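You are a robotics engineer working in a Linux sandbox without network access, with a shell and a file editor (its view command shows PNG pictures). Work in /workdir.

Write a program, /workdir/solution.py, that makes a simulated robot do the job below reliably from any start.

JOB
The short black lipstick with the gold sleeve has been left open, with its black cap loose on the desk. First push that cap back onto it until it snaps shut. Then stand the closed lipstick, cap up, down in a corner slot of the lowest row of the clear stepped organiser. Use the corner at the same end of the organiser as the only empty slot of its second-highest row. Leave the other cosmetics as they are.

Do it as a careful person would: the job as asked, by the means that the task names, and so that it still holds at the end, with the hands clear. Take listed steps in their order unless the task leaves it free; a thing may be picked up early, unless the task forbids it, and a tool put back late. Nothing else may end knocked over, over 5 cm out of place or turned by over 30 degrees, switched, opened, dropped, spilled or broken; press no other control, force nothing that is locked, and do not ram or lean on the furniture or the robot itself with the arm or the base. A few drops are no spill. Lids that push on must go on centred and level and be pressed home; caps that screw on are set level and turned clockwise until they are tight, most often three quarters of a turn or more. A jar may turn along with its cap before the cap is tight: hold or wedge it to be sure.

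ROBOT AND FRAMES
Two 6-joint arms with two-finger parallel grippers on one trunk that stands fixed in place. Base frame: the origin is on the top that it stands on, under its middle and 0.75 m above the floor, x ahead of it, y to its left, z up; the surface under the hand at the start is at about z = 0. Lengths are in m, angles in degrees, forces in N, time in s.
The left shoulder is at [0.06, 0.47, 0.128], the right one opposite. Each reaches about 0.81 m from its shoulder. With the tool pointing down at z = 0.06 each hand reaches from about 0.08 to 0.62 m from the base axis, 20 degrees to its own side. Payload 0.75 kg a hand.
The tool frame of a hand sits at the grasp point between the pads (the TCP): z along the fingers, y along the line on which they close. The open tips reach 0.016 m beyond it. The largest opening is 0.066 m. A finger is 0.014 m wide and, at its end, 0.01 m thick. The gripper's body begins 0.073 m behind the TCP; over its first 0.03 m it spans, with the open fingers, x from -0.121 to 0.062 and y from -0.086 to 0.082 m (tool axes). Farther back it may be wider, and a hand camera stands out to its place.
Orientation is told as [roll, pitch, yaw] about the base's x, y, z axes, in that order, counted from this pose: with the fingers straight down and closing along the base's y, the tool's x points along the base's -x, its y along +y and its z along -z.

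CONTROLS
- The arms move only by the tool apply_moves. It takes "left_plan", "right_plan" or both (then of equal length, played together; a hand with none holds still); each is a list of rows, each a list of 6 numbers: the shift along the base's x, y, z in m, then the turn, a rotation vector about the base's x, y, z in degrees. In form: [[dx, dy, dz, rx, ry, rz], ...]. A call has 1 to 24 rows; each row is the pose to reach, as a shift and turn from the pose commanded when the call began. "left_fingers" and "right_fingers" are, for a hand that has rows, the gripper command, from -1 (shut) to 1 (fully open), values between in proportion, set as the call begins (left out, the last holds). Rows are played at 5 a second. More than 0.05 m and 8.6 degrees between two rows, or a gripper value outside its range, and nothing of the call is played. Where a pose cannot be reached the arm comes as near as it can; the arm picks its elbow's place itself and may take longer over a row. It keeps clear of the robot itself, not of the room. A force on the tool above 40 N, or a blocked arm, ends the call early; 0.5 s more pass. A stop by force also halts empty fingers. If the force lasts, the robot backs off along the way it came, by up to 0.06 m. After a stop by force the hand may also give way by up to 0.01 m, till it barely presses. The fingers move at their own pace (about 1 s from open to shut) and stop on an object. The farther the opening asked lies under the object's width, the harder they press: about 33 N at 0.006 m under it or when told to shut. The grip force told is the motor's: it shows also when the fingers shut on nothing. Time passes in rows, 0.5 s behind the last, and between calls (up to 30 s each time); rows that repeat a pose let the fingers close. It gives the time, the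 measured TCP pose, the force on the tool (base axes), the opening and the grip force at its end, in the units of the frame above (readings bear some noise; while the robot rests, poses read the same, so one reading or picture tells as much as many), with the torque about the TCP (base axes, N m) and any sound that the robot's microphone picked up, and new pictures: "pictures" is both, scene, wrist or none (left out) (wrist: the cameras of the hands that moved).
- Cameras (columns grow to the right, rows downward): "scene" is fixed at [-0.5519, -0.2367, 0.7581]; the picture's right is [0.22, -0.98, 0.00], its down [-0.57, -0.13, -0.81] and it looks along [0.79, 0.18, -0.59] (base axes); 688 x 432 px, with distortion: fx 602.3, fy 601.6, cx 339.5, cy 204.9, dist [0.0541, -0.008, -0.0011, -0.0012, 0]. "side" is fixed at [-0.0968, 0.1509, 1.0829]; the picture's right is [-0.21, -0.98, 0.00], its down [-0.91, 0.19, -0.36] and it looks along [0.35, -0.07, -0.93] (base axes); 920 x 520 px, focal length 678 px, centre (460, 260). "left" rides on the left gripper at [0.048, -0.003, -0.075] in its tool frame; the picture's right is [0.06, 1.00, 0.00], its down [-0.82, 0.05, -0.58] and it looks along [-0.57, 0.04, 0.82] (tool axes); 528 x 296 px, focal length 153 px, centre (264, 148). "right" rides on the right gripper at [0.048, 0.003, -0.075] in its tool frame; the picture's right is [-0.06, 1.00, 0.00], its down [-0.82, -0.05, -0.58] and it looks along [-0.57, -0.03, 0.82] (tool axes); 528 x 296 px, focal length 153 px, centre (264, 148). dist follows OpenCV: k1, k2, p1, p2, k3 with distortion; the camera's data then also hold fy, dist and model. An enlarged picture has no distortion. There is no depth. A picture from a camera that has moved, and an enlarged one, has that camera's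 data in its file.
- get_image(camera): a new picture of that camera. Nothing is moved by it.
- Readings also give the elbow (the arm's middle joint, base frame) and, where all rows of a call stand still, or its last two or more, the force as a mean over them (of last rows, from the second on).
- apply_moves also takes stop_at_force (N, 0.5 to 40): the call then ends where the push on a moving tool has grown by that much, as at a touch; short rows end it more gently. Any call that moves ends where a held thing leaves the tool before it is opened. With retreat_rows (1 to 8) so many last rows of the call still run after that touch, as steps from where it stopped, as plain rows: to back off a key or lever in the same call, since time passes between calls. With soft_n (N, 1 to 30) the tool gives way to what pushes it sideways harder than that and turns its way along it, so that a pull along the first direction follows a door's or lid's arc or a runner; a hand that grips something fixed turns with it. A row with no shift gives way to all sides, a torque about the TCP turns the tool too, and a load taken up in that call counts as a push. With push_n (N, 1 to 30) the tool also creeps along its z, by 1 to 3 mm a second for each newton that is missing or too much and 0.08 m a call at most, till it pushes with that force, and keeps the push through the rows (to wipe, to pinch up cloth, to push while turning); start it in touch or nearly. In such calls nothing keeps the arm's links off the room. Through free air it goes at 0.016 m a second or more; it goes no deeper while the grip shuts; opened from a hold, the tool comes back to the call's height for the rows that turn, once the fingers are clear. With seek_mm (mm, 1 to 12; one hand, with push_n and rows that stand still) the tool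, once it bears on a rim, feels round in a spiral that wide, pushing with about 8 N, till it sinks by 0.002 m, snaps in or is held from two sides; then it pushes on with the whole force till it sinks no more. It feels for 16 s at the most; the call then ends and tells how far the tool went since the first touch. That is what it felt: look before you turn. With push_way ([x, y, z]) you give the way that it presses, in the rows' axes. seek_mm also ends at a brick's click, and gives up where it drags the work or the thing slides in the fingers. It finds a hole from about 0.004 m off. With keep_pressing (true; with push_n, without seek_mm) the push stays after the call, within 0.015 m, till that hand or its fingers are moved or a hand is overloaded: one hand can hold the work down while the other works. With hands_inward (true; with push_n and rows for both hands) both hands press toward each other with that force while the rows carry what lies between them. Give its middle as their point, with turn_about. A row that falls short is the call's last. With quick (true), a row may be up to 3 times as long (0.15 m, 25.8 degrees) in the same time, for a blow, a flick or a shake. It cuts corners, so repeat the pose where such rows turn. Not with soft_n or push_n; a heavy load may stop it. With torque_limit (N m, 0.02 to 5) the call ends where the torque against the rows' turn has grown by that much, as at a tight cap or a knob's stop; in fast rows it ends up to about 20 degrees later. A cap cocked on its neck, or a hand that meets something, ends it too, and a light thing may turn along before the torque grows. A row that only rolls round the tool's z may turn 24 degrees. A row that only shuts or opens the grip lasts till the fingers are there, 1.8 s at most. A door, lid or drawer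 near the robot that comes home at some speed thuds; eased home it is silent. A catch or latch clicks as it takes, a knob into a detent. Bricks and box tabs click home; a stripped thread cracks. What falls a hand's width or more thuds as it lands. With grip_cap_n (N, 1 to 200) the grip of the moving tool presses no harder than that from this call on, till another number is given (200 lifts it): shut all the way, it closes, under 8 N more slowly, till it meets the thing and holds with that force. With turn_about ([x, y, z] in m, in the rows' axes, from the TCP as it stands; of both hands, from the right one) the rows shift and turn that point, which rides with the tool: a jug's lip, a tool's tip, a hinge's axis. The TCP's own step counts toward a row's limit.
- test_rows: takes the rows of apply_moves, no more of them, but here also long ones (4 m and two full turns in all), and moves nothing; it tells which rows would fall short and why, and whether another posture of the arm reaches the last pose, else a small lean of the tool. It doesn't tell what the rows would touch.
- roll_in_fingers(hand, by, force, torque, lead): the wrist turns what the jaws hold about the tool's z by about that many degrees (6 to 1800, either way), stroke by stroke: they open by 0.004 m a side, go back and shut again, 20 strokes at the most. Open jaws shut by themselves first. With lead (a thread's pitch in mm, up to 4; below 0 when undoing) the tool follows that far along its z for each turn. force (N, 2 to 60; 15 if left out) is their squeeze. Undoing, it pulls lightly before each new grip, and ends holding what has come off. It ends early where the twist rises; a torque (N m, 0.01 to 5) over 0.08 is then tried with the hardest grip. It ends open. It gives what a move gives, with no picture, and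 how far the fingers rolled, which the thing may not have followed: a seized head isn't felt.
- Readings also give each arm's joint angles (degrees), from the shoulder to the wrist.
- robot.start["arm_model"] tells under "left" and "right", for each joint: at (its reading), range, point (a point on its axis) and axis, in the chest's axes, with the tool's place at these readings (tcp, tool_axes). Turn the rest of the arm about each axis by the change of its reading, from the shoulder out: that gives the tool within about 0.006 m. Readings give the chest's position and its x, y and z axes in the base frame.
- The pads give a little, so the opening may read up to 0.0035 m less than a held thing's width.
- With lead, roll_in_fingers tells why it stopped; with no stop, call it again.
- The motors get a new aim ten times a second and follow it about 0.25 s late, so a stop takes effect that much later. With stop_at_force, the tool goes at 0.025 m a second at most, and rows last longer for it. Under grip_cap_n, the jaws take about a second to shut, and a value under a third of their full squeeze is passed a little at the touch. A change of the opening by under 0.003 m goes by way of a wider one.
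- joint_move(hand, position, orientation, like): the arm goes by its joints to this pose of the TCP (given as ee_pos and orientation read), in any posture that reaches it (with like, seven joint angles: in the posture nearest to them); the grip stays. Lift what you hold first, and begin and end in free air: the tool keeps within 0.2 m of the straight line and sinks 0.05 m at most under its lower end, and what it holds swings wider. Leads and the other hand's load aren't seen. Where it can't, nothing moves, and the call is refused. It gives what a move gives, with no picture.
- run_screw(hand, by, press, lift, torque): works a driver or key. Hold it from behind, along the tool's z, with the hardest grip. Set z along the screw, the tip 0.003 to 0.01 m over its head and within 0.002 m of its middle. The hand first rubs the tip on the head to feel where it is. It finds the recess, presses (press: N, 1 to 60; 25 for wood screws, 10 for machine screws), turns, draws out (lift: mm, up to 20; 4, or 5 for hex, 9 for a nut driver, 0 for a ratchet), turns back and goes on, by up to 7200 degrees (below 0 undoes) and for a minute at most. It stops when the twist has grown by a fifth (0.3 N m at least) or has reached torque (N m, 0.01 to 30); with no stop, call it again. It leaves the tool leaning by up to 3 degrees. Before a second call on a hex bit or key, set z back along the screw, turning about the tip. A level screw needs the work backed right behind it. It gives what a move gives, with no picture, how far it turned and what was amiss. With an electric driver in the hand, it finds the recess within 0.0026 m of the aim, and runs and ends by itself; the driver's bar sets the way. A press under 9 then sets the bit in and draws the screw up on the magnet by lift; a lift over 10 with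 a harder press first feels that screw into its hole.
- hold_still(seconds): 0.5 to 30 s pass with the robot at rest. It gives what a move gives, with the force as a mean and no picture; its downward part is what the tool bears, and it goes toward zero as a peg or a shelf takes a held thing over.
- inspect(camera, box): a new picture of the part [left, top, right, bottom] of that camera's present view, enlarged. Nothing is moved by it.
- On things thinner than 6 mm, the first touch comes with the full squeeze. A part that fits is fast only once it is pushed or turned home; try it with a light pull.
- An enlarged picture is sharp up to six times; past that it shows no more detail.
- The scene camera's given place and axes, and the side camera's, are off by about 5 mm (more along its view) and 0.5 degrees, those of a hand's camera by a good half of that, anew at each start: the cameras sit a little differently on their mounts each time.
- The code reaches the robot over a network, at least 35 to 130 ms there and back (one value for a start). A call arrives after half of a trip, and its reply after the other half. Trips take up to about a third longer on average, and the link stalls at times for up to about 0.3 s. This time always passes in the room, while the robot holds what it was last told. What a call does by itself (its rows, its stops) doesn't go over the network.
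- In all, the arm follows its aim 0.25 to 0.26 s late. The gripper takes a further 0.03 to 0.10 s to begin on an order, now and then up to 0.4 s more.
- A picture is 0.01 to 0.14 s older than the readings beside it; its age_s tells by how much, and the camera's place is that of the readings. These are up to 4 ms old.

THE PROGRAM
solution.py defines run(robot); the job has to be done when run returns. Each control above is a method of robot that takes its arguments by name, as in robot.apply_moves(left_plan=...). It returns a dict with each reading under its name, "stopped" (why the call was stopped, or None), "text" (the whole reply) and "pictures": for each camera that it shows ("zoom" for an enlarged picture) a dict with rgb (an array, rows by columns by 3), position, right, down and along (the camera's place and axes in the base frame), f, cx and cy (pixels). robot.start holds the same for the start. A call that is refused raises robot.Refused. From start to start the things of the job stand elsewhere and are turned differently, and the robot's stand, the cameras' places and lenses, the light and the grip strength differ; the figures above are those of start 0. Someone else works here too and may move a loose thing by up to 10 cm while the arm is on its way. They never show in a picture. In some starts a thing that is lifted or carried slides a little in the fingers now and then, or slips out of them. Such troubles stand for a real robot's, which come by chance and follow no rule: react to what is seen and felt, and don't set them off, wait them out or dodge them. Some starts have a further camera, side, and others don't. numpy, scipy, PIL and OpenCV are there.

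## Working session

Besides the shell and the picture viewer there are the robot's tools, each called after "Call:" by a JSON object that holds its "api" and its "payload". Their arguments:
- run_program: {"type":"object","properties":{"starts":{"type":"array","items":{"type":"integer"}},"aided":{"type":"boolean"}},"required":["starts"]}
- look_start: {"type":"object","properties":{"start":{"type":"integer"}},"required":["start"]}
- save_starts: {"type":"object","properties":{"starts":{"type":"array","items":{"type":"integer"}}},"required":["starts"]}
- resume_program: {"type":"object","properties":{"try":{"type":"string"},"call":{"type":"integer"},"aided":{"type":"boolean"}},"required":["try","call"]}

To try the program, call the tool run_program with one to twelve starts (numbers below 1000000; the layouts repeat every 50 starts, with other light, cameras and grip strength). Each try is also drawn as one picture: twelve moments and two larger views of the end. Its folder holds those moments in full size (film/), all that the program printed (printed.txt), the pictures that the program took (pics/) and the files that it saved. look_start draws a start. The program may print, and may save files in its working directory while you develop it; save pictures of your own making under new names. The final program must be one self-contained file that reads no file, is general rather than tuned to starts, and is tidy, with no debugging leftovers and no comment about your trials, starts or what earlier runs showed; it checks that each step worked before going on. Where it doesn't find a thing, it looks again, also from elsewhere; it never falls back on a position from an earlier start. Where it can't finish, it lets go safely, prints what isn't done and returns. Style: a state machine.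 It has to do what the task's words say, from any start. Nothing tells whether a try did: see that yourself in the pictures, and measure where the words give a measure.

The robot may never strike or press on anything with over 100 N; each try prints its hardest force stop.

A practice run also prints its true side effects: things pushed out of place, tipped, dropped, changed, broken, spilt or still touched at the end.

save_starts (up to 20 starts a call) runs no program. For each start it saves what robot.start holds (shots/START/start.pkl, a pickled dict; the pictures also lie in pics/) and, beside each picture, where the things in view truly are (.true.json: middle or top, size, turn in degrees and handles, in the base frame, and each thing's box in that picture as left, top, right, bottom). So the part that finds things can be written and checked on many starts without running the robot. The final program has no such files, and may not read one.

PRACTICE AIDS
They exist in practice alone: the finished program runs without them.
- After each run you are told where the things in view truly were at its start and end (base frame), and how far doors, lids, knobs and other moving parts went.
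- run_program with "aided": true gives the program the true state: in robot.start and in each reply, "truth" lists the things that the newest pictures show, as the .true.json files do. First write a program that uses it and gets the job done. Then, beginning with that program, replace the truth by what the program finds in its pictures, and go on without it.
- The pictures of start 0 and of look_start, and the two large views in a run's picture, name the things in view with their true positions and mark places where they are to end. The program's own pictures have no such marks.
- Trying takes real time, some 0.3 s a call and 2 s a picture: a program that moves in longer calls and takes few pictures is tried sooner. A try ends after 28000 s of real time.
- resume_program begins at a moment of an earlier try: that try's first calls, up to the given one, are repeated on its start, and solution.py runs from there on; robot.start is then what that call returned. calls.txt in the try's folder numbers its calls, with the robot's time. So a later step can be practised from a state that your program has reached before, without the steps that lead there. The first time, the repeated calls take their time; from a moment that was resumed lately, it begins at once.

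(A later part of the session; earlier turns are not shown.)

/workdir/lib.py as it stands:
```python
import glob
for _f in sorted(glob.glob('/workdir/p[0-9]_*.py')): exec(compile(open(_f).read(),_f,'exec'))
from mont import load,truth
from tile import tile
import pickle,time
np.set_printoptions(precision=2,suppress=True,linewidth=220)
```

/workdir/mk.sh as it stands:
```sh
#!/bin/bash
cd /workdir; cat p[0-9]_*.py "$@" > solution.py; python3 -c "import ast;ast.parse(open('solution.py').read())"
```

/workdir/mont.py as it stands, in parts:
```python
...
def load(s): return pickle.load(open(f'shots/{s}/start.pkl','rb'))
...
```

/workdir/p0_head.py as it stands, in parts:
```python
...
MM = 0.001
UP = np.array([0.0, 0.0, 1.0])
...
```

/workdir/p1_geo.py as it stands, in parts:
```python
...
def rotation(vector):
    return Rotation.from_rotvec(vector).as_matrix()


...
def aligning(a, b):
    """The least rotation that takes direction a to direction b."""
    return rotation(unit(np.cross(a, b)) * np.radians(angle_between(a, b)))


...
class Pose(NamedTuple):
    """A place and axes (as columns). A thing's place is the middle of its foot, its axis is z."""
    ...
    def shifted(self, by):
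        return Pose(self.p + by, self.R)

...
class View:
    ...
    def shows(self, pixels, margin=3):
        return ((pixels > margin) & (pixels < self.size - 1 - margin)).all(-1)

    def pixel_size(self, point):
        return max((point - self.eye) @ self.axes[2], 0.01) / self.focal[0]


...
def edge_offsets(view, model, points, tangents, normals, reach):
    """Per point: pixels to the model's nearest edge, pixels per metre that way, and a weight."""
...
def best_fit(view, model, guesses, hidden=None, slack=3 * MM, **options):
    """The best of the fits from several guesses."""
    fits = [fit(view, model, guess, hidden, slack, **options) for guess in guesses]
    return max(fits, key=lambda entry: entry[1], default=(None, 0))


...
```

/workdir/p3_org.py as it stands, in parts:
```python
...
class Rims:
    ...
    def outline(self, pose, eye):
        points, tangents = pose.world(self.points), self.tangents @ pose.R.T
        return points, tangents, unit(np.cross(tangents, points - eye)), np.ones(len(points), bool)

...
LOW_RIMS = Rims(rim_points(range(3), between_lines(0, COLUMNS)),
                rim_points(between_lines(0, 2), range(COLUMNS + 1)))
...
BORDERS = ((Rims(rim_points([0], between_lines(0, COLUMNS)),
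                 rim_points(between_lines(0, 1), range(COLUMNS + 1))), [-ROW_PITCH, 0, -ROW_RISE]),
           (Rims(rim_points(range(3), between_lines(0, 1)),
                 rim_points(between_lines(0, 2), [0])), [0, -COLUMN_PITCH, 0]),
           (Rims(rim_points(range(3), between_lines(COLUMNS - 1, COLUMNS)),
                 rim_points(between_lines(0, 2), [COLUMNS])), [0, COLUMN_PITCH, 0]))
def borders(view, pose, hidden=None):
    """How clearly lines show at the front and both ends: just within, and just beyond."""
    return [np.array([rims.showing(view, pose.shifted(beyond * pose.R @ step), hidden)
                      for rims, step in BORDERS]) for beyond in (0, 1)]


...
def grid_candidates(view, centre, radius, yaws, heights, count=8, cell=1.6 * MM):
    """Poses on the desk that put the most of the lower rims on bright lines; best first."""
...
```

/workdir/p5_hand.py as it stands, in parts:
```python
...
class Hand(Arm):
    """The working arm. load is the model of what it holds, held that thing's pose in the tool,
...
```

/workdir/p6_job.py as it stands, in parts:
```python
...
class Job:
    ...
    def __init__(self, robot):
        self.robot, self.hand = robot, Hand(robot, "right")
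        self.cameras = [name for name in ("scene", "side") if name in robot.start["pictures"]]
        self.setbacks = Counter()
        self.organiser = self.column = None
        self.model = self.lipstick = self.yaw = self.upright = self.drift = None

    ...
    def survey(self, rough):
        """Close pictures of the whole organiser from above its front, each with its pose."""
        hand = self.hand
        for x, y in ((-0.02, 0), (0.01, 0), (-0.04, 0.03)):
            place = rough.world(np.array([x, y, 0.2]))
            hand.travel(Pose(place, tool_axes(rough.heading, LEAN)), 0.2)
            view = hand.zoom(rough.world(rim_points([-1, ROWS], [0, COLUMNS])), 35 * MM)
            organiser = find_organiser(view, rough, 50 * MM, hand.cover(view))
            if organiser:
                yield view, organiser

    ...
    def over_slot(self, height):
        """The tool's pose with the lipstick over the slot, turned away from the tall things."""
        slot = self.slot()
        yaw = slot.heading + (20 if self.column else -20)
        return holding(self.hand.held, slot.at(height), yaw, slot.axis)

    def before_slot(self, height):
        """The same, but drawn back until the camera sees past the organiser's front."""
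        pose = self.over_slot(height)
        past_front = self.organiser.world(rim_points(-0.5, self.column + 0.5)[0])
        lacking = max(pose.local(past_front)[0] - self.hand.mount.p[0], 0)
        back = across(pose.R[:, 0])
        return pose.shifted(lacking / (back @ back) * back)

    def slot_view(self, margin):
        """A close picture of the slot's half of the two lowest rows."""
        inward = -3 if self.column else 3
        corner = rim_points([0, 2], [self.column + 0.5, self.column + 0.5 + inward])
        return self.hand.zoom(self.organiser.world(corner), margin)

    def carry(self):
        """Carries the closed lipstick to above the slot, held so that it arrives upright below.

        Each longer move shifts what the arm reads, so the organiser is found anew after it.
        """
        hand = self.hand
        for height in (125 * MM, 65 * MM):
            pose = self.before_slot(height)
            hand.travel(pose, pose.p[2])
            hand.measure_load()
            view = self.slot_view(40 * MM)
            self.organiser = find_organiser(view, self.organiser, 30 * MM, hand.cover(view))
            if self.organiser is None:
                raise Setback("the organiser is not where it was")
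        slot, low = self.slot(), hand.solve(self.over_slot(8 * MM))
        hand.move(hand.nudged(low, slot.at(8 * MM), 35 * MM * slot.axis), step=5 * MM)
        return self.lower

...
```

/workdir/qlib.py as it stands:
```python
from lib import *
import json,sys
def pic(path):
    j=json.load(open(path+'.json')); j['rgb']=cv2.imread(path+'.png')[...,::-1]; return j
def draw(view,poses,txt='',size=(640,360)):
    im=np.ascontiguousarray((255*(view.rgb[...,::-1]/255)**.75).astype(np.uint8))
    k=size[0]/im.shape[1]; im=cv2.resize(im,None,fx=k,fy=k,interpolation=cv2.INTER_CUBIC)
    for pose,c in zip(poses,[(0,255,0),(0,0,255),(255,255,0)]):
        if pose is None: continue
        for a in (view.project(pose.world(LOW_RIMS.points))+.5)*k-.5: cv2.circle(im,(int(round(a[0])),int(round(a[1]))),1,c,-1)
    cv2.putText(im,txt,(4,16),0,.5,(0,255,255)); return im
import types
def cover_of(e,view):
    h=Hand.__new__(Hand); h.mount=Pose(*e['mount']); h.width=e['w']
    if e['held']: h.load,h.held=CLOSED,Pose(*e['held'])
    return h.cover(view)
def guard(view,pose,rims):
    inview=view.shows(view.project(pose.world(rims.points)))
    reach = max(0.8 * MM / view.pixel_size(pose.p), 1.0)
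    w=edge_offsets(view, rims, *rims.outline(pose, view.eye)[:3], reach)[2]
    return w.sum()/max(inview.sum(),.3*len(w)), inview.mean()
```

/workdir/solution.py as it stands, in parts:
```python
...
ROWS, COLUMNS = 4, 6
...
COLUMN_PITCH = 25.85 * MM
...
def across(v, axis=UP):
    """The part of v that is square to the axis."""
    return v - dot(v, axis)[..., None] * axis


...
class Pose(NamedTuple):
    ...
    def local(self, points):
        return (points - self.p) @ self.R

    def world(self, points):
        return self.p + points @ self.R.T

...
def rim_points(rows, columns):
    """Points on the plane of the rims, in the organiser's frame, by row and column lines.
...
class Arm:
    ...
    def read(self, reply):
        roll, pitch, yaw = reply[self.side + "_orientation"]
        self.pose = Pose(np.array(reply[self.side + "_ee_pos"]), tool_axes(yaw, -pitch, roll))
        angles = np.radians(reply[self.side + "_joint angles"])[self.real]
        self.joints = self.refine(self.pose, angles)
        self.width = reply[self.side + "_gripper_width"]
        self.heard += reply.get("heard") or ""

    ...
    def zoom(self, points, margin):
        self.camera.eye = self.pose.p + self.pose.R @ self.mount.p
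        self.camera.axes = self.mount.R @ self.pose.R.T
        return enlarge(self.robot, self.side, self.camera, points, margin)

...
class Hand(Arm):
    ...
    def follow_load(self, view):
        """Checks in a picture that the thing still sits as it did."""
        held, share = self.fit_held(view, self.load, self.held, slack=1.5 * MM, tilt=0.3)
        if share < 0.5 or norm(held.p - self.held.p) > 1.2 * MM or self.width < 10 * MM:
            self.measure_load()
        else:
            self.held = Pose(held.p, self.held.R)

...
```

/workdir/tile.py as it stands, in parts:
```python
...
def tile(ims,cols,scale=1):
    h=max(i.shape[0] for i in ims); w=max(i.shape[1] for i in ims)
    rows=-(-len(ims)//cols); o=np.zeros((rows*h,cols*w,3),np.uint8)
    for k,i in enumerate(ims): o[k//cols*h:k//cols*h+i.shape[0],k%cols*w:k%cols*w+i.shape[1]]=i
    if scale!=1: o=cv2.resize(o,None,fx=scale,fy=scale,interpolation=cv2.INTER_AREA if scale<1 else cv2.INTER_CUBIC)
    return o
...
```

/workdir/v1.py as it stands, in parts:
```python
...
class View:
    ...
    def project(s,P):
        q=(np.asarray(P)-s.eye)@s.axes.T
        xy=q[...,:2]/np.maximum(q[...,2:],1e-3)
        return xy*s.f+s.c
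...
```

```bash
cd /workdir && cat > q10.py <<'E'
from qlib import *
import warnings; warnings.simplefilter('ignore')
L=pickle.load(open('runs/039_start40/log.pkl','rb')); h=Hand(types.SimpleNamespace(start=L[0][2]),'right'); ims=[]
a=np.radians([-25.7,.7]); held=(np.array([25.7,-1.1,55.9])*MM,aligning(UP,np.r_[a,-np.sqrt(1-a@a)]))
for i in (105,108):
    v=View(L[i][2]['pictures']['zoom']); c=cover_of(dict(mount=tuple(h.mount),w=.0187,held=held),v)
    k=Pose(np.array([.268,-.117,.003]),rotation(np.radians(4)*UP))
    p,s=best_fit(v,LOW_RIMS,grid_candidates(v,k.p,.012,range(-3,10,3),(-.01,0,.01)),c,tilt=5); print(p.p*1000,s,borders(v,p,c))
    im=draw(v,[],'#%d'%i,(792,0)); k=1.5
    for rims,st in BORDERS[:2]:
      for q in (p,p.shifted(p.R@st)):
        pts,t,n,_=rims.outline(q,v.eye); reach=max(.8*MM/v.pixel_size(p.p),1); w=edge_offsets(v,rims,pts,t,n,reach)[2]; hh=c(pts,v.eye); print((~hh&v.shows(v.project(pts))).sum())
        for a_,ww,x in zip((v.project(pts)+.5)*k-.5,w,hh):
            cv2.circle(im,(int(round(a_[0])),int(round(a_[1]))),2,(255,0,0) if x else (0,int(255*ww),int(255-255*ww)),-1)
    ims.append(im)
L=pickle.load(open('runs/039_start79/log.pkl','rb')); ims.append(draw(View(L[82][2]['pictures']['zoom']),[],'79 end',(792,0)))
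L=pickle.load(open('runs/039_start153/log.pkl','rb')); ims.append(draw(View(L[223][2]['pictures']['zoom']),[],'153 first',(792,0)))
cv2.imwrite('t.png',tile(ims,2))
E
python3 q10.py
```

```text
[ 266.57 -116.94    3.07] 0.9548872180451128 [array([0.91, 1.  , 0.99], dtype=float32), array([0.09, 0.06, 0.  ], dtype=float32)]
56
33
8
18
[ 270.38 -114.36    5.76] 0.9328358208955224 [array([0.98,  nan, 1.  ]), array([0.08, 0.  ,  nan])]
50
32
6
16
```

View /workdir/t.png

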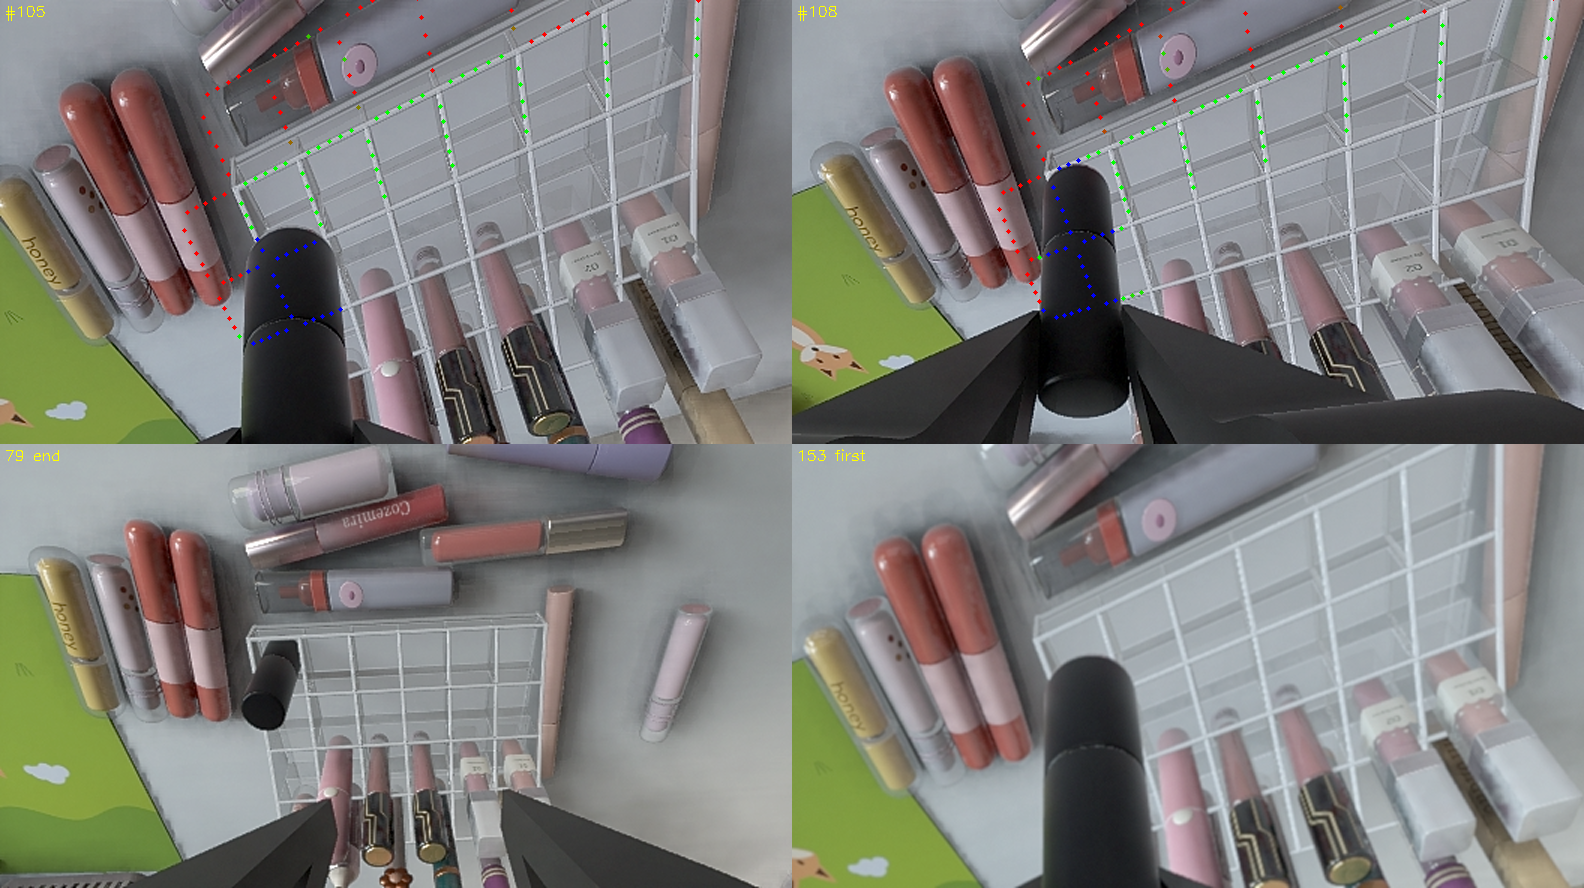

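```bash
cd /workdir && for s in 90 79 153 188 212; do echo == $s; grep -E "find_organiser|slot_offset|carry" runs/039_start$s/notes.txt | cut -c1-170 | sed -n 2,7p; done; python3 - <<'E'
import pickle,numpy as np
np.set_printoptions(precision=1,suppress=True,linewidth=200)
for s,a in ((79,56),(212,58),(90,71)):
    L=pickle.load(open(f'runs/039_start{s}/log.pkl','rb'))
    for i in range(a,a+14):
        n,k,o=L[i]
        if n=='apply_moves': print(s,i,np.array(o['right_ee_pos'])*1000,o['right_orientation'],o['right_joint angles'])
E
```

```text
== 90
#71 t=86 take_stock -> carry 
#75 t=94 find_organiser P[ 270.05 -115.08    1.45] ax[ 5.24 -1.15] shift [-7.88  0.3   2.57] org=0.92 [1.   0.95 1.  ] [0.04 0.01 0.  ] 0.4s
#78 t=97 find_organiser P[ 273.57 -114.39    3.43] ax[ 4.26 -1.84] shift [3.52 0.68 1.98] org=0.96 [0.94 0.68 1.  ] [0.02 0.01  nan] 0.5s
#79 t=101 carry -> lower 
#81 t=101 slot_offset -> [-2.   0.6 42.1] slot P[ 292.7 -179.2    3.8] ax[ 4.7 -1.1] tilt [-3.4 -4.6] org=0.92
#84 t=103 slot_offset -> [-0.9  0.9 42.3] slot P[ 292.6 -179.5    3.7] ax[ 4.8 -1.1] tilt [-3.6 -4.8] org=0.92
== 79
#55 t=79 take_stock -> carry 
#59 t=87 find_organiser P[ 354.46 -131.53   -2.33] ax[-3.95  3.13] shift [-2.6  -5.32 -6.87] org=0.96 [0.93 1.   0.89] [0.04 0.01 0.  ] 0.4s
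#62 t=90 find_organiser P[ 346.98 -125.81   -0.97] ax[0.6  2.35] shift [-7.48  5.72  1.36] org=0.97 [0.89 0.71 1.  ] [0.12 0.    nan] 0.5s
#63 t=94 carry -> lower 
#64 t=94 slot_offset -> [ 2.6 -1.4 43.6] slot P[ 363.1 -188.6    2.2] ax[0.9 2.7] tilt [-3.4 -3.2] clos=0.99 org=0.90
#66 t=96 slot_offset -> [ 0.5  0.4 43.5] slot P[ 363.3 -188.2    2.3] ax[0.9 2.7] tilt [-3.5 -3.2] clos=0.97 org=0.89
== 153
#219 t=113 take_stock -> carry 
#223 t=120 find_organiser P[283.08 -98.18   4.2 ] ax[ 3.83 -2.63] shift [-3.05 -1.25  0.04] org=0.93 [0.96  nan 0.95] [0.01 0.   0.  ] 0.4s
#226 t=123 find_organiser P[ 281.31 -101.36    4.08] ax[ 3.3  -2.31] shift [-1.77 -3.18 -0.12] org=0.94 [0.9  0.67 1.  ] [0.04 0.03  nan] 0.4s
#227 t=128 carry -> lower 
#228 t=128 slot_offset -> [ 2.6 -0.7 41.6] slot P[ 297.3 -167.3    5.4] ax[ 3.2 -2. ] tilt [-2.5 -4.4] clos=1.00 org=1.00
#230 t=129 slot_offset -> [ 1.1 -1.  40.7] slot P[ 297.  -167.     5.4] ax[ 3.6 -2. ] tilt [-2.8 -4.4] clos=1.00 org=1.00
== 188
#98 t=102 take_stock -> carry 
#102 t=110 find_organiser P[ 288.13 -106.1    -1.08] ax[ 4.14 -3.37] shift [ 5.51 -0.06 -1.  ] org=0.93 [0.96  nan 0.93] [0.03 0.   0.  ] 0.6s
#105 t=114 find_organiser P[ 288.57 -107.56    0.47] ax[ 4.08 -3.08] shift [ 0.44 -1.46  1.55] org=0.93 [0.95 0.94 0.98] [0.05 0.    nan] 0.3s
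#106 t=119 carry -> lower 
#107 t=119 slot_offset -> [-0.6 -2.4 39.6] slot P[ 299.6 -172.5    1.2] ax[ 4.4 -3.1] tilt [-2.6 -4.3] clos=0.90 org=1.00
#109 t=120 slot_offset -> [ 0.1  0.4 40.9] slot P[ 299.5 -172.5    1.2] ax[ 4.6 -3. ] tilt [-2.9 -4.5] clos=0.94 org=1.00
== 212
#58 t=72 take_stock -> carry 
#62 t=79 find_organiser P[ 352.94 -121.89   -5.04] ax[-4.95  1.03] shift [ 0.84 -3.36 -6.74] org=0.96 [0.91 0.88 0.9 ] [0.03 0.02 0.  ] 0.4s
#65 t=82 find_organiser P[ 343.01 -116.79   -1.93] ax[1.08 0.58] shift [-9.93  5.1   3.11] org=0.95 [0.93 0.82 1.  ] [0.12 0.    nan] 0.4s
#66 t=86 carry -> lower 
#67 t=86 slot_offset -> [ 1.3 -0.2 43.9] slot P[ 358.3 -181.6   -1.3] ax[1.  1.1] tilt [-2.9 -3.5] clos=0.92 org=0.95
#69 t=89 slot_offset -> [ 0.8 -1.  31. ] slot P[ 358.  -180.5   -1. ] ax[0.8 1. ] tilt [-1.5 -2.1] clos=0.88 org=0.88
79 56 [ 133.  -127.   195.5] [2.3, -16.5, -10.7] [87.4, -2.0, 0.0, 100.2, -16.7, 82.1, 100.1]
79 57 [ 356.3 -172.1  196. ] [-2.3, -15.3, -15.6] [52.2, 9.0, 0.0, 86.1, -15.1, 81.5, 69.8]
79 60 [ 357.4 -184.4  130.4] [-1.7, -20.1, -15.6] [53.1, 8.7, 0.0, 100.4, -21.1, 66.6, 76.6]
79 63 [ 367.7 -186.9  107.4] [1.7, -17.5, -14.9] [49.7, 9.3, 0.0, 103.6, -17.5, 59.1, 72.3]
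79 65 [ 365.7 -185.   107.6] [1.7, -17.5, -14.4] [50.1, 9.2, 0.0, 103.6, -17.5, 59.1, 72.1]
79 67 [ 366.2 -185.1   95.8] [0.1, -16.8, -14.0] [50.0, 11.1, 0.0, 103.3, -17.5, 59.2, 72.2]
79 69 [ 365.9 -184.6   95.9] [0.1, -16.9, -14.1] [50.1, 11.1, 0.0, 103.3, -17.6, 59.2, 72.4]
212 59 [ 172.1 -145.9  194.9] [2.9, -19.1, -17.0] [82.0, -3.6, 0.0, 102.8, -19.5, 81.4, 101.5]
212 60 [ 341.1 -164.5  195.1] [-1.0, -17.1, -17.2] [55.2, 7.6, 0.0, 88.5, -16.8, 80.1, 74.9]
212 63 [ 345.2 -175.   129.3] [1.0, -22.9, -17.2] [56.2, 7.3, 0.0, 103.1, -24.1, 63.9, 82.9]
212 66 [ 363.2 -181.3  107.4] [3.7, -18.9, -16.4] [51.1, 8.5, 0.0, 105.0, -19.0, 57.0, 75.9]
212 68 [ 363.4 -180.2   94.6] [2.0, -18.2, -15.5] [51.1, 10.6, 0.0, 104.6, -18.9, 57.0, 75.6]
212 70 [ 362.1 -179.3   94.9] [1.9, -18.3, -15.4] [51.4, 10.5, 0.0, 104.6, -19.0, 57.1, 75.8]
90 72 [  -3.8 -241.5  187.6] [0.0, -13.2, 13.8] [116.4, -21.3, 0.0, 120.3, -12.9, 84.0, 104.3]
90 73 [ 268.9 -172.8  187.3] [1.6, -16.6, -15.7] [63.6, -2.3, 0.0, 102.2, -16.4, 75.9, 82.5]
90 76 [ 295.7 -176.9  125.5] [0.1, -9.1, -14.7] [55.7, 4.2, 0.0, 105.4, -9.2, 67.6, 73.7]
90 79 [ 295.8 -184.1  105.8] [5.9, -11.9, -16.5] [55.5, 1.1, 0.0, 113.9, -11.3, 56.2, 76.9]
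90 82 [ 296.9 -183.9  106.1] [6.0, -11.9, -16.7] [55.4, 1.1, 0.0, 113.8, -11.3, 56.2, 77.0]
```

```bash
cd /workdir && python3 - <<'E'
s=open('p6_job.py').read()
a=s.index('    def before_slot(self, height):'); b=s.index('    def carry(self):')
s=s[:a]+'''    def before_slot(self, height):
        """The same, moved back and aside until the camera sees past the grid's front and end."""
        inward = self.organiser.R[:, 1] * (-1 if self.column else 1)
        pose = self.over_slot(height).shifted(COLUMN_PITCH * inward)
        past_front = self.organiser.world(rim_points(-0.5, self.column + 0.5)[0])
        lacking = max(pose.local(past_front)[0] - self.hand.mount.p[0], 0)
        back = across(pose.R[:, 0])
        return pose.shifted(lacking / (back @ back) * back)

'''+s[b:]
s=s.replace("            view = self.slot_view(40 * MM)\n","            view = hand.zoom(self.organiser.world(rim_points([-1, 2], [0, COLUMNS])), 30 * MM)\n")
s=s.replace("""        hand = self.hand
        view = self.slot_view(18 * MM)
        hand.follow_load(view)
        known = self.organiser
""","""        hand, known = self.hand, self.organiser
        columns = self.column + np.array([0.5, -2.5 if self.column else 3.5])
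        view = hand.zoom(known.world(rim_points([0, 2], columns)), 18 * MM)
        hand.follow_load(view)
""")
open('p6_job.py','w').write(s)
E
grep -n slot_view p*.py; sed -n '/def slot(self)/,/def finish/p' p6_job.py; ./mk.sh; awk 'length>100' solution.py; ./mk.sh dev.py
```

```text
    def slot(self):
        """The frame on the floor of the chosen slot."""
        x, y, _ = rim_points(0.5, self.column + 0.5)[0]
        return Pose(self.organiser.world(np.array([x, y, SLOT_FLOOR])), self.organiser.R)

    def over_slot(self, height):
        """The tool's pose with the lipstick over the slot, turned away from the tall things."""
        slot = self.slot()
        yaw = slot.heading + (20 if self.column else -20)
        return holding(self.hand.held, slot.at(height), yaw, slot.axis)

    def before_slot(self, height):
        """The same, moved back and aside until the camera sees past the grid's front and end."""
        inward = self.organiser.R[:, 1] * (-1 if self.column else 1)
        pose = self.over_slot(height).shifted(COLUMN_PITCH * inward)
        past_front = self.organiser.world(rim_points(-0.5, self.column + 0.5)[0])
        lacking = max(pose.local(past_front)[0] - self.hand.mount.p[0], 0)
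        back = across(pose.R[:, 0])
        return pose.shifted(lacking / (back @ back) * back)

    def carry(self):
        """Carries the closed lipstick to above the slot, held so that it arrives upright below.

        Each longer move shifts what the arm reads, so the organiser is found anew after it.
        """
        hand = self.hand
        for height in (125 * MM, 65 * MM):
            pose = self.before_slot(height)
            hand.travel(pose, pose.p[2])
            hand.measure_load()
            view = hand.zoom(self.organiser.world(rim_points([-1, 2], [0, COLUMNS])), 30 * MM)
            self.organiser = find_organiser(view, self.organiser, 30 * MM, hand.cover(view))
            if self.organiser is None:
                raise Setback("the organiser is not where it was")
        slot, low = self.slot(), hand.solve(self.over_slot(8 * MM))
        hand.move(hand.nudged(low, slot.at(8 * MM), 35 * MM * slot.axis), step=5 * MM)
        return self.lower

    def slot_offset(self):
        """Where the lipstick's foot is from the slot's floor, by one picture of both."""
        hand, known = self.hand, self.organiser
        columns = self.column + np.array([0.5, -2.5 if self.column else 3.5])
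        view = hand.zoom(known.world(rim_points([0, 2], columns)), 18 * MM)
        hand.follow_load(view)
        near = [known, *(known.shifted(known.R @ side * 5 * MM) for side in SIDES)]
        organiser, share = best_fit(view, LOW_RIMS, near, hand.cover(view), tilt=3)
        if share < 0.7:
            raise Setback("the slot is lost from sight")
        self.organiser = organiser
        return self.slot().local(hand.held.out_of(hand.pose_in(view)).p)

    def lower(self):
        """Lowers the lipstick into the slot, centring it on the way, and sets it on the floor."""
        hand, aimed_at = self.hand, np.inf
        for _ in range(14):
            offset = self.slot_offset()
            height, aside = offset[2], norm(offset[:2])
            if height > max(aimed_at + 7 * MM, 8 * MM):
                break
            landed = height < 1.5 * MM or aimed_at + 1.5 * MM < height < 5 * MM
            if landed and aside < 3.5 * MM:
                return self.let_go
            centred = aside < (1.3 if height > 25 * MM else 2 if height > 8 * MM else 3.5) * MM
            down = min(height + 0.5 * MM, 13 * MM) if centred else 0
            aimed_at = height - down
            step = -self.organiser.R @ np.r_[0.8 * offset[:2], down]
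            hand.nudge(hand.thing.p, step, free=height > 35 * MM)
        raise Setback("the lipstick would not go down into the slot")

    def let_go(self):
        """Lets go, draws back and sees, with the whole grid in view, that it is in its slot."""
        self.hand.release()
        self.hand.rise(45 * MM)
        for view, self.organiser in self.survey(self.organiser):
            slot = self.slot()
            lipstick, share = fit(view, CLOSED, slot, slack=4 * MM)
            off = norm(across(lipstick.p - slot.p, unit(slot.p - view.eye)))
            if share > 0.5 and off < 6 * MM:
                return self.finish
        raise Setback("the lipstick does not stand in the slot")

    def finish(self):
```

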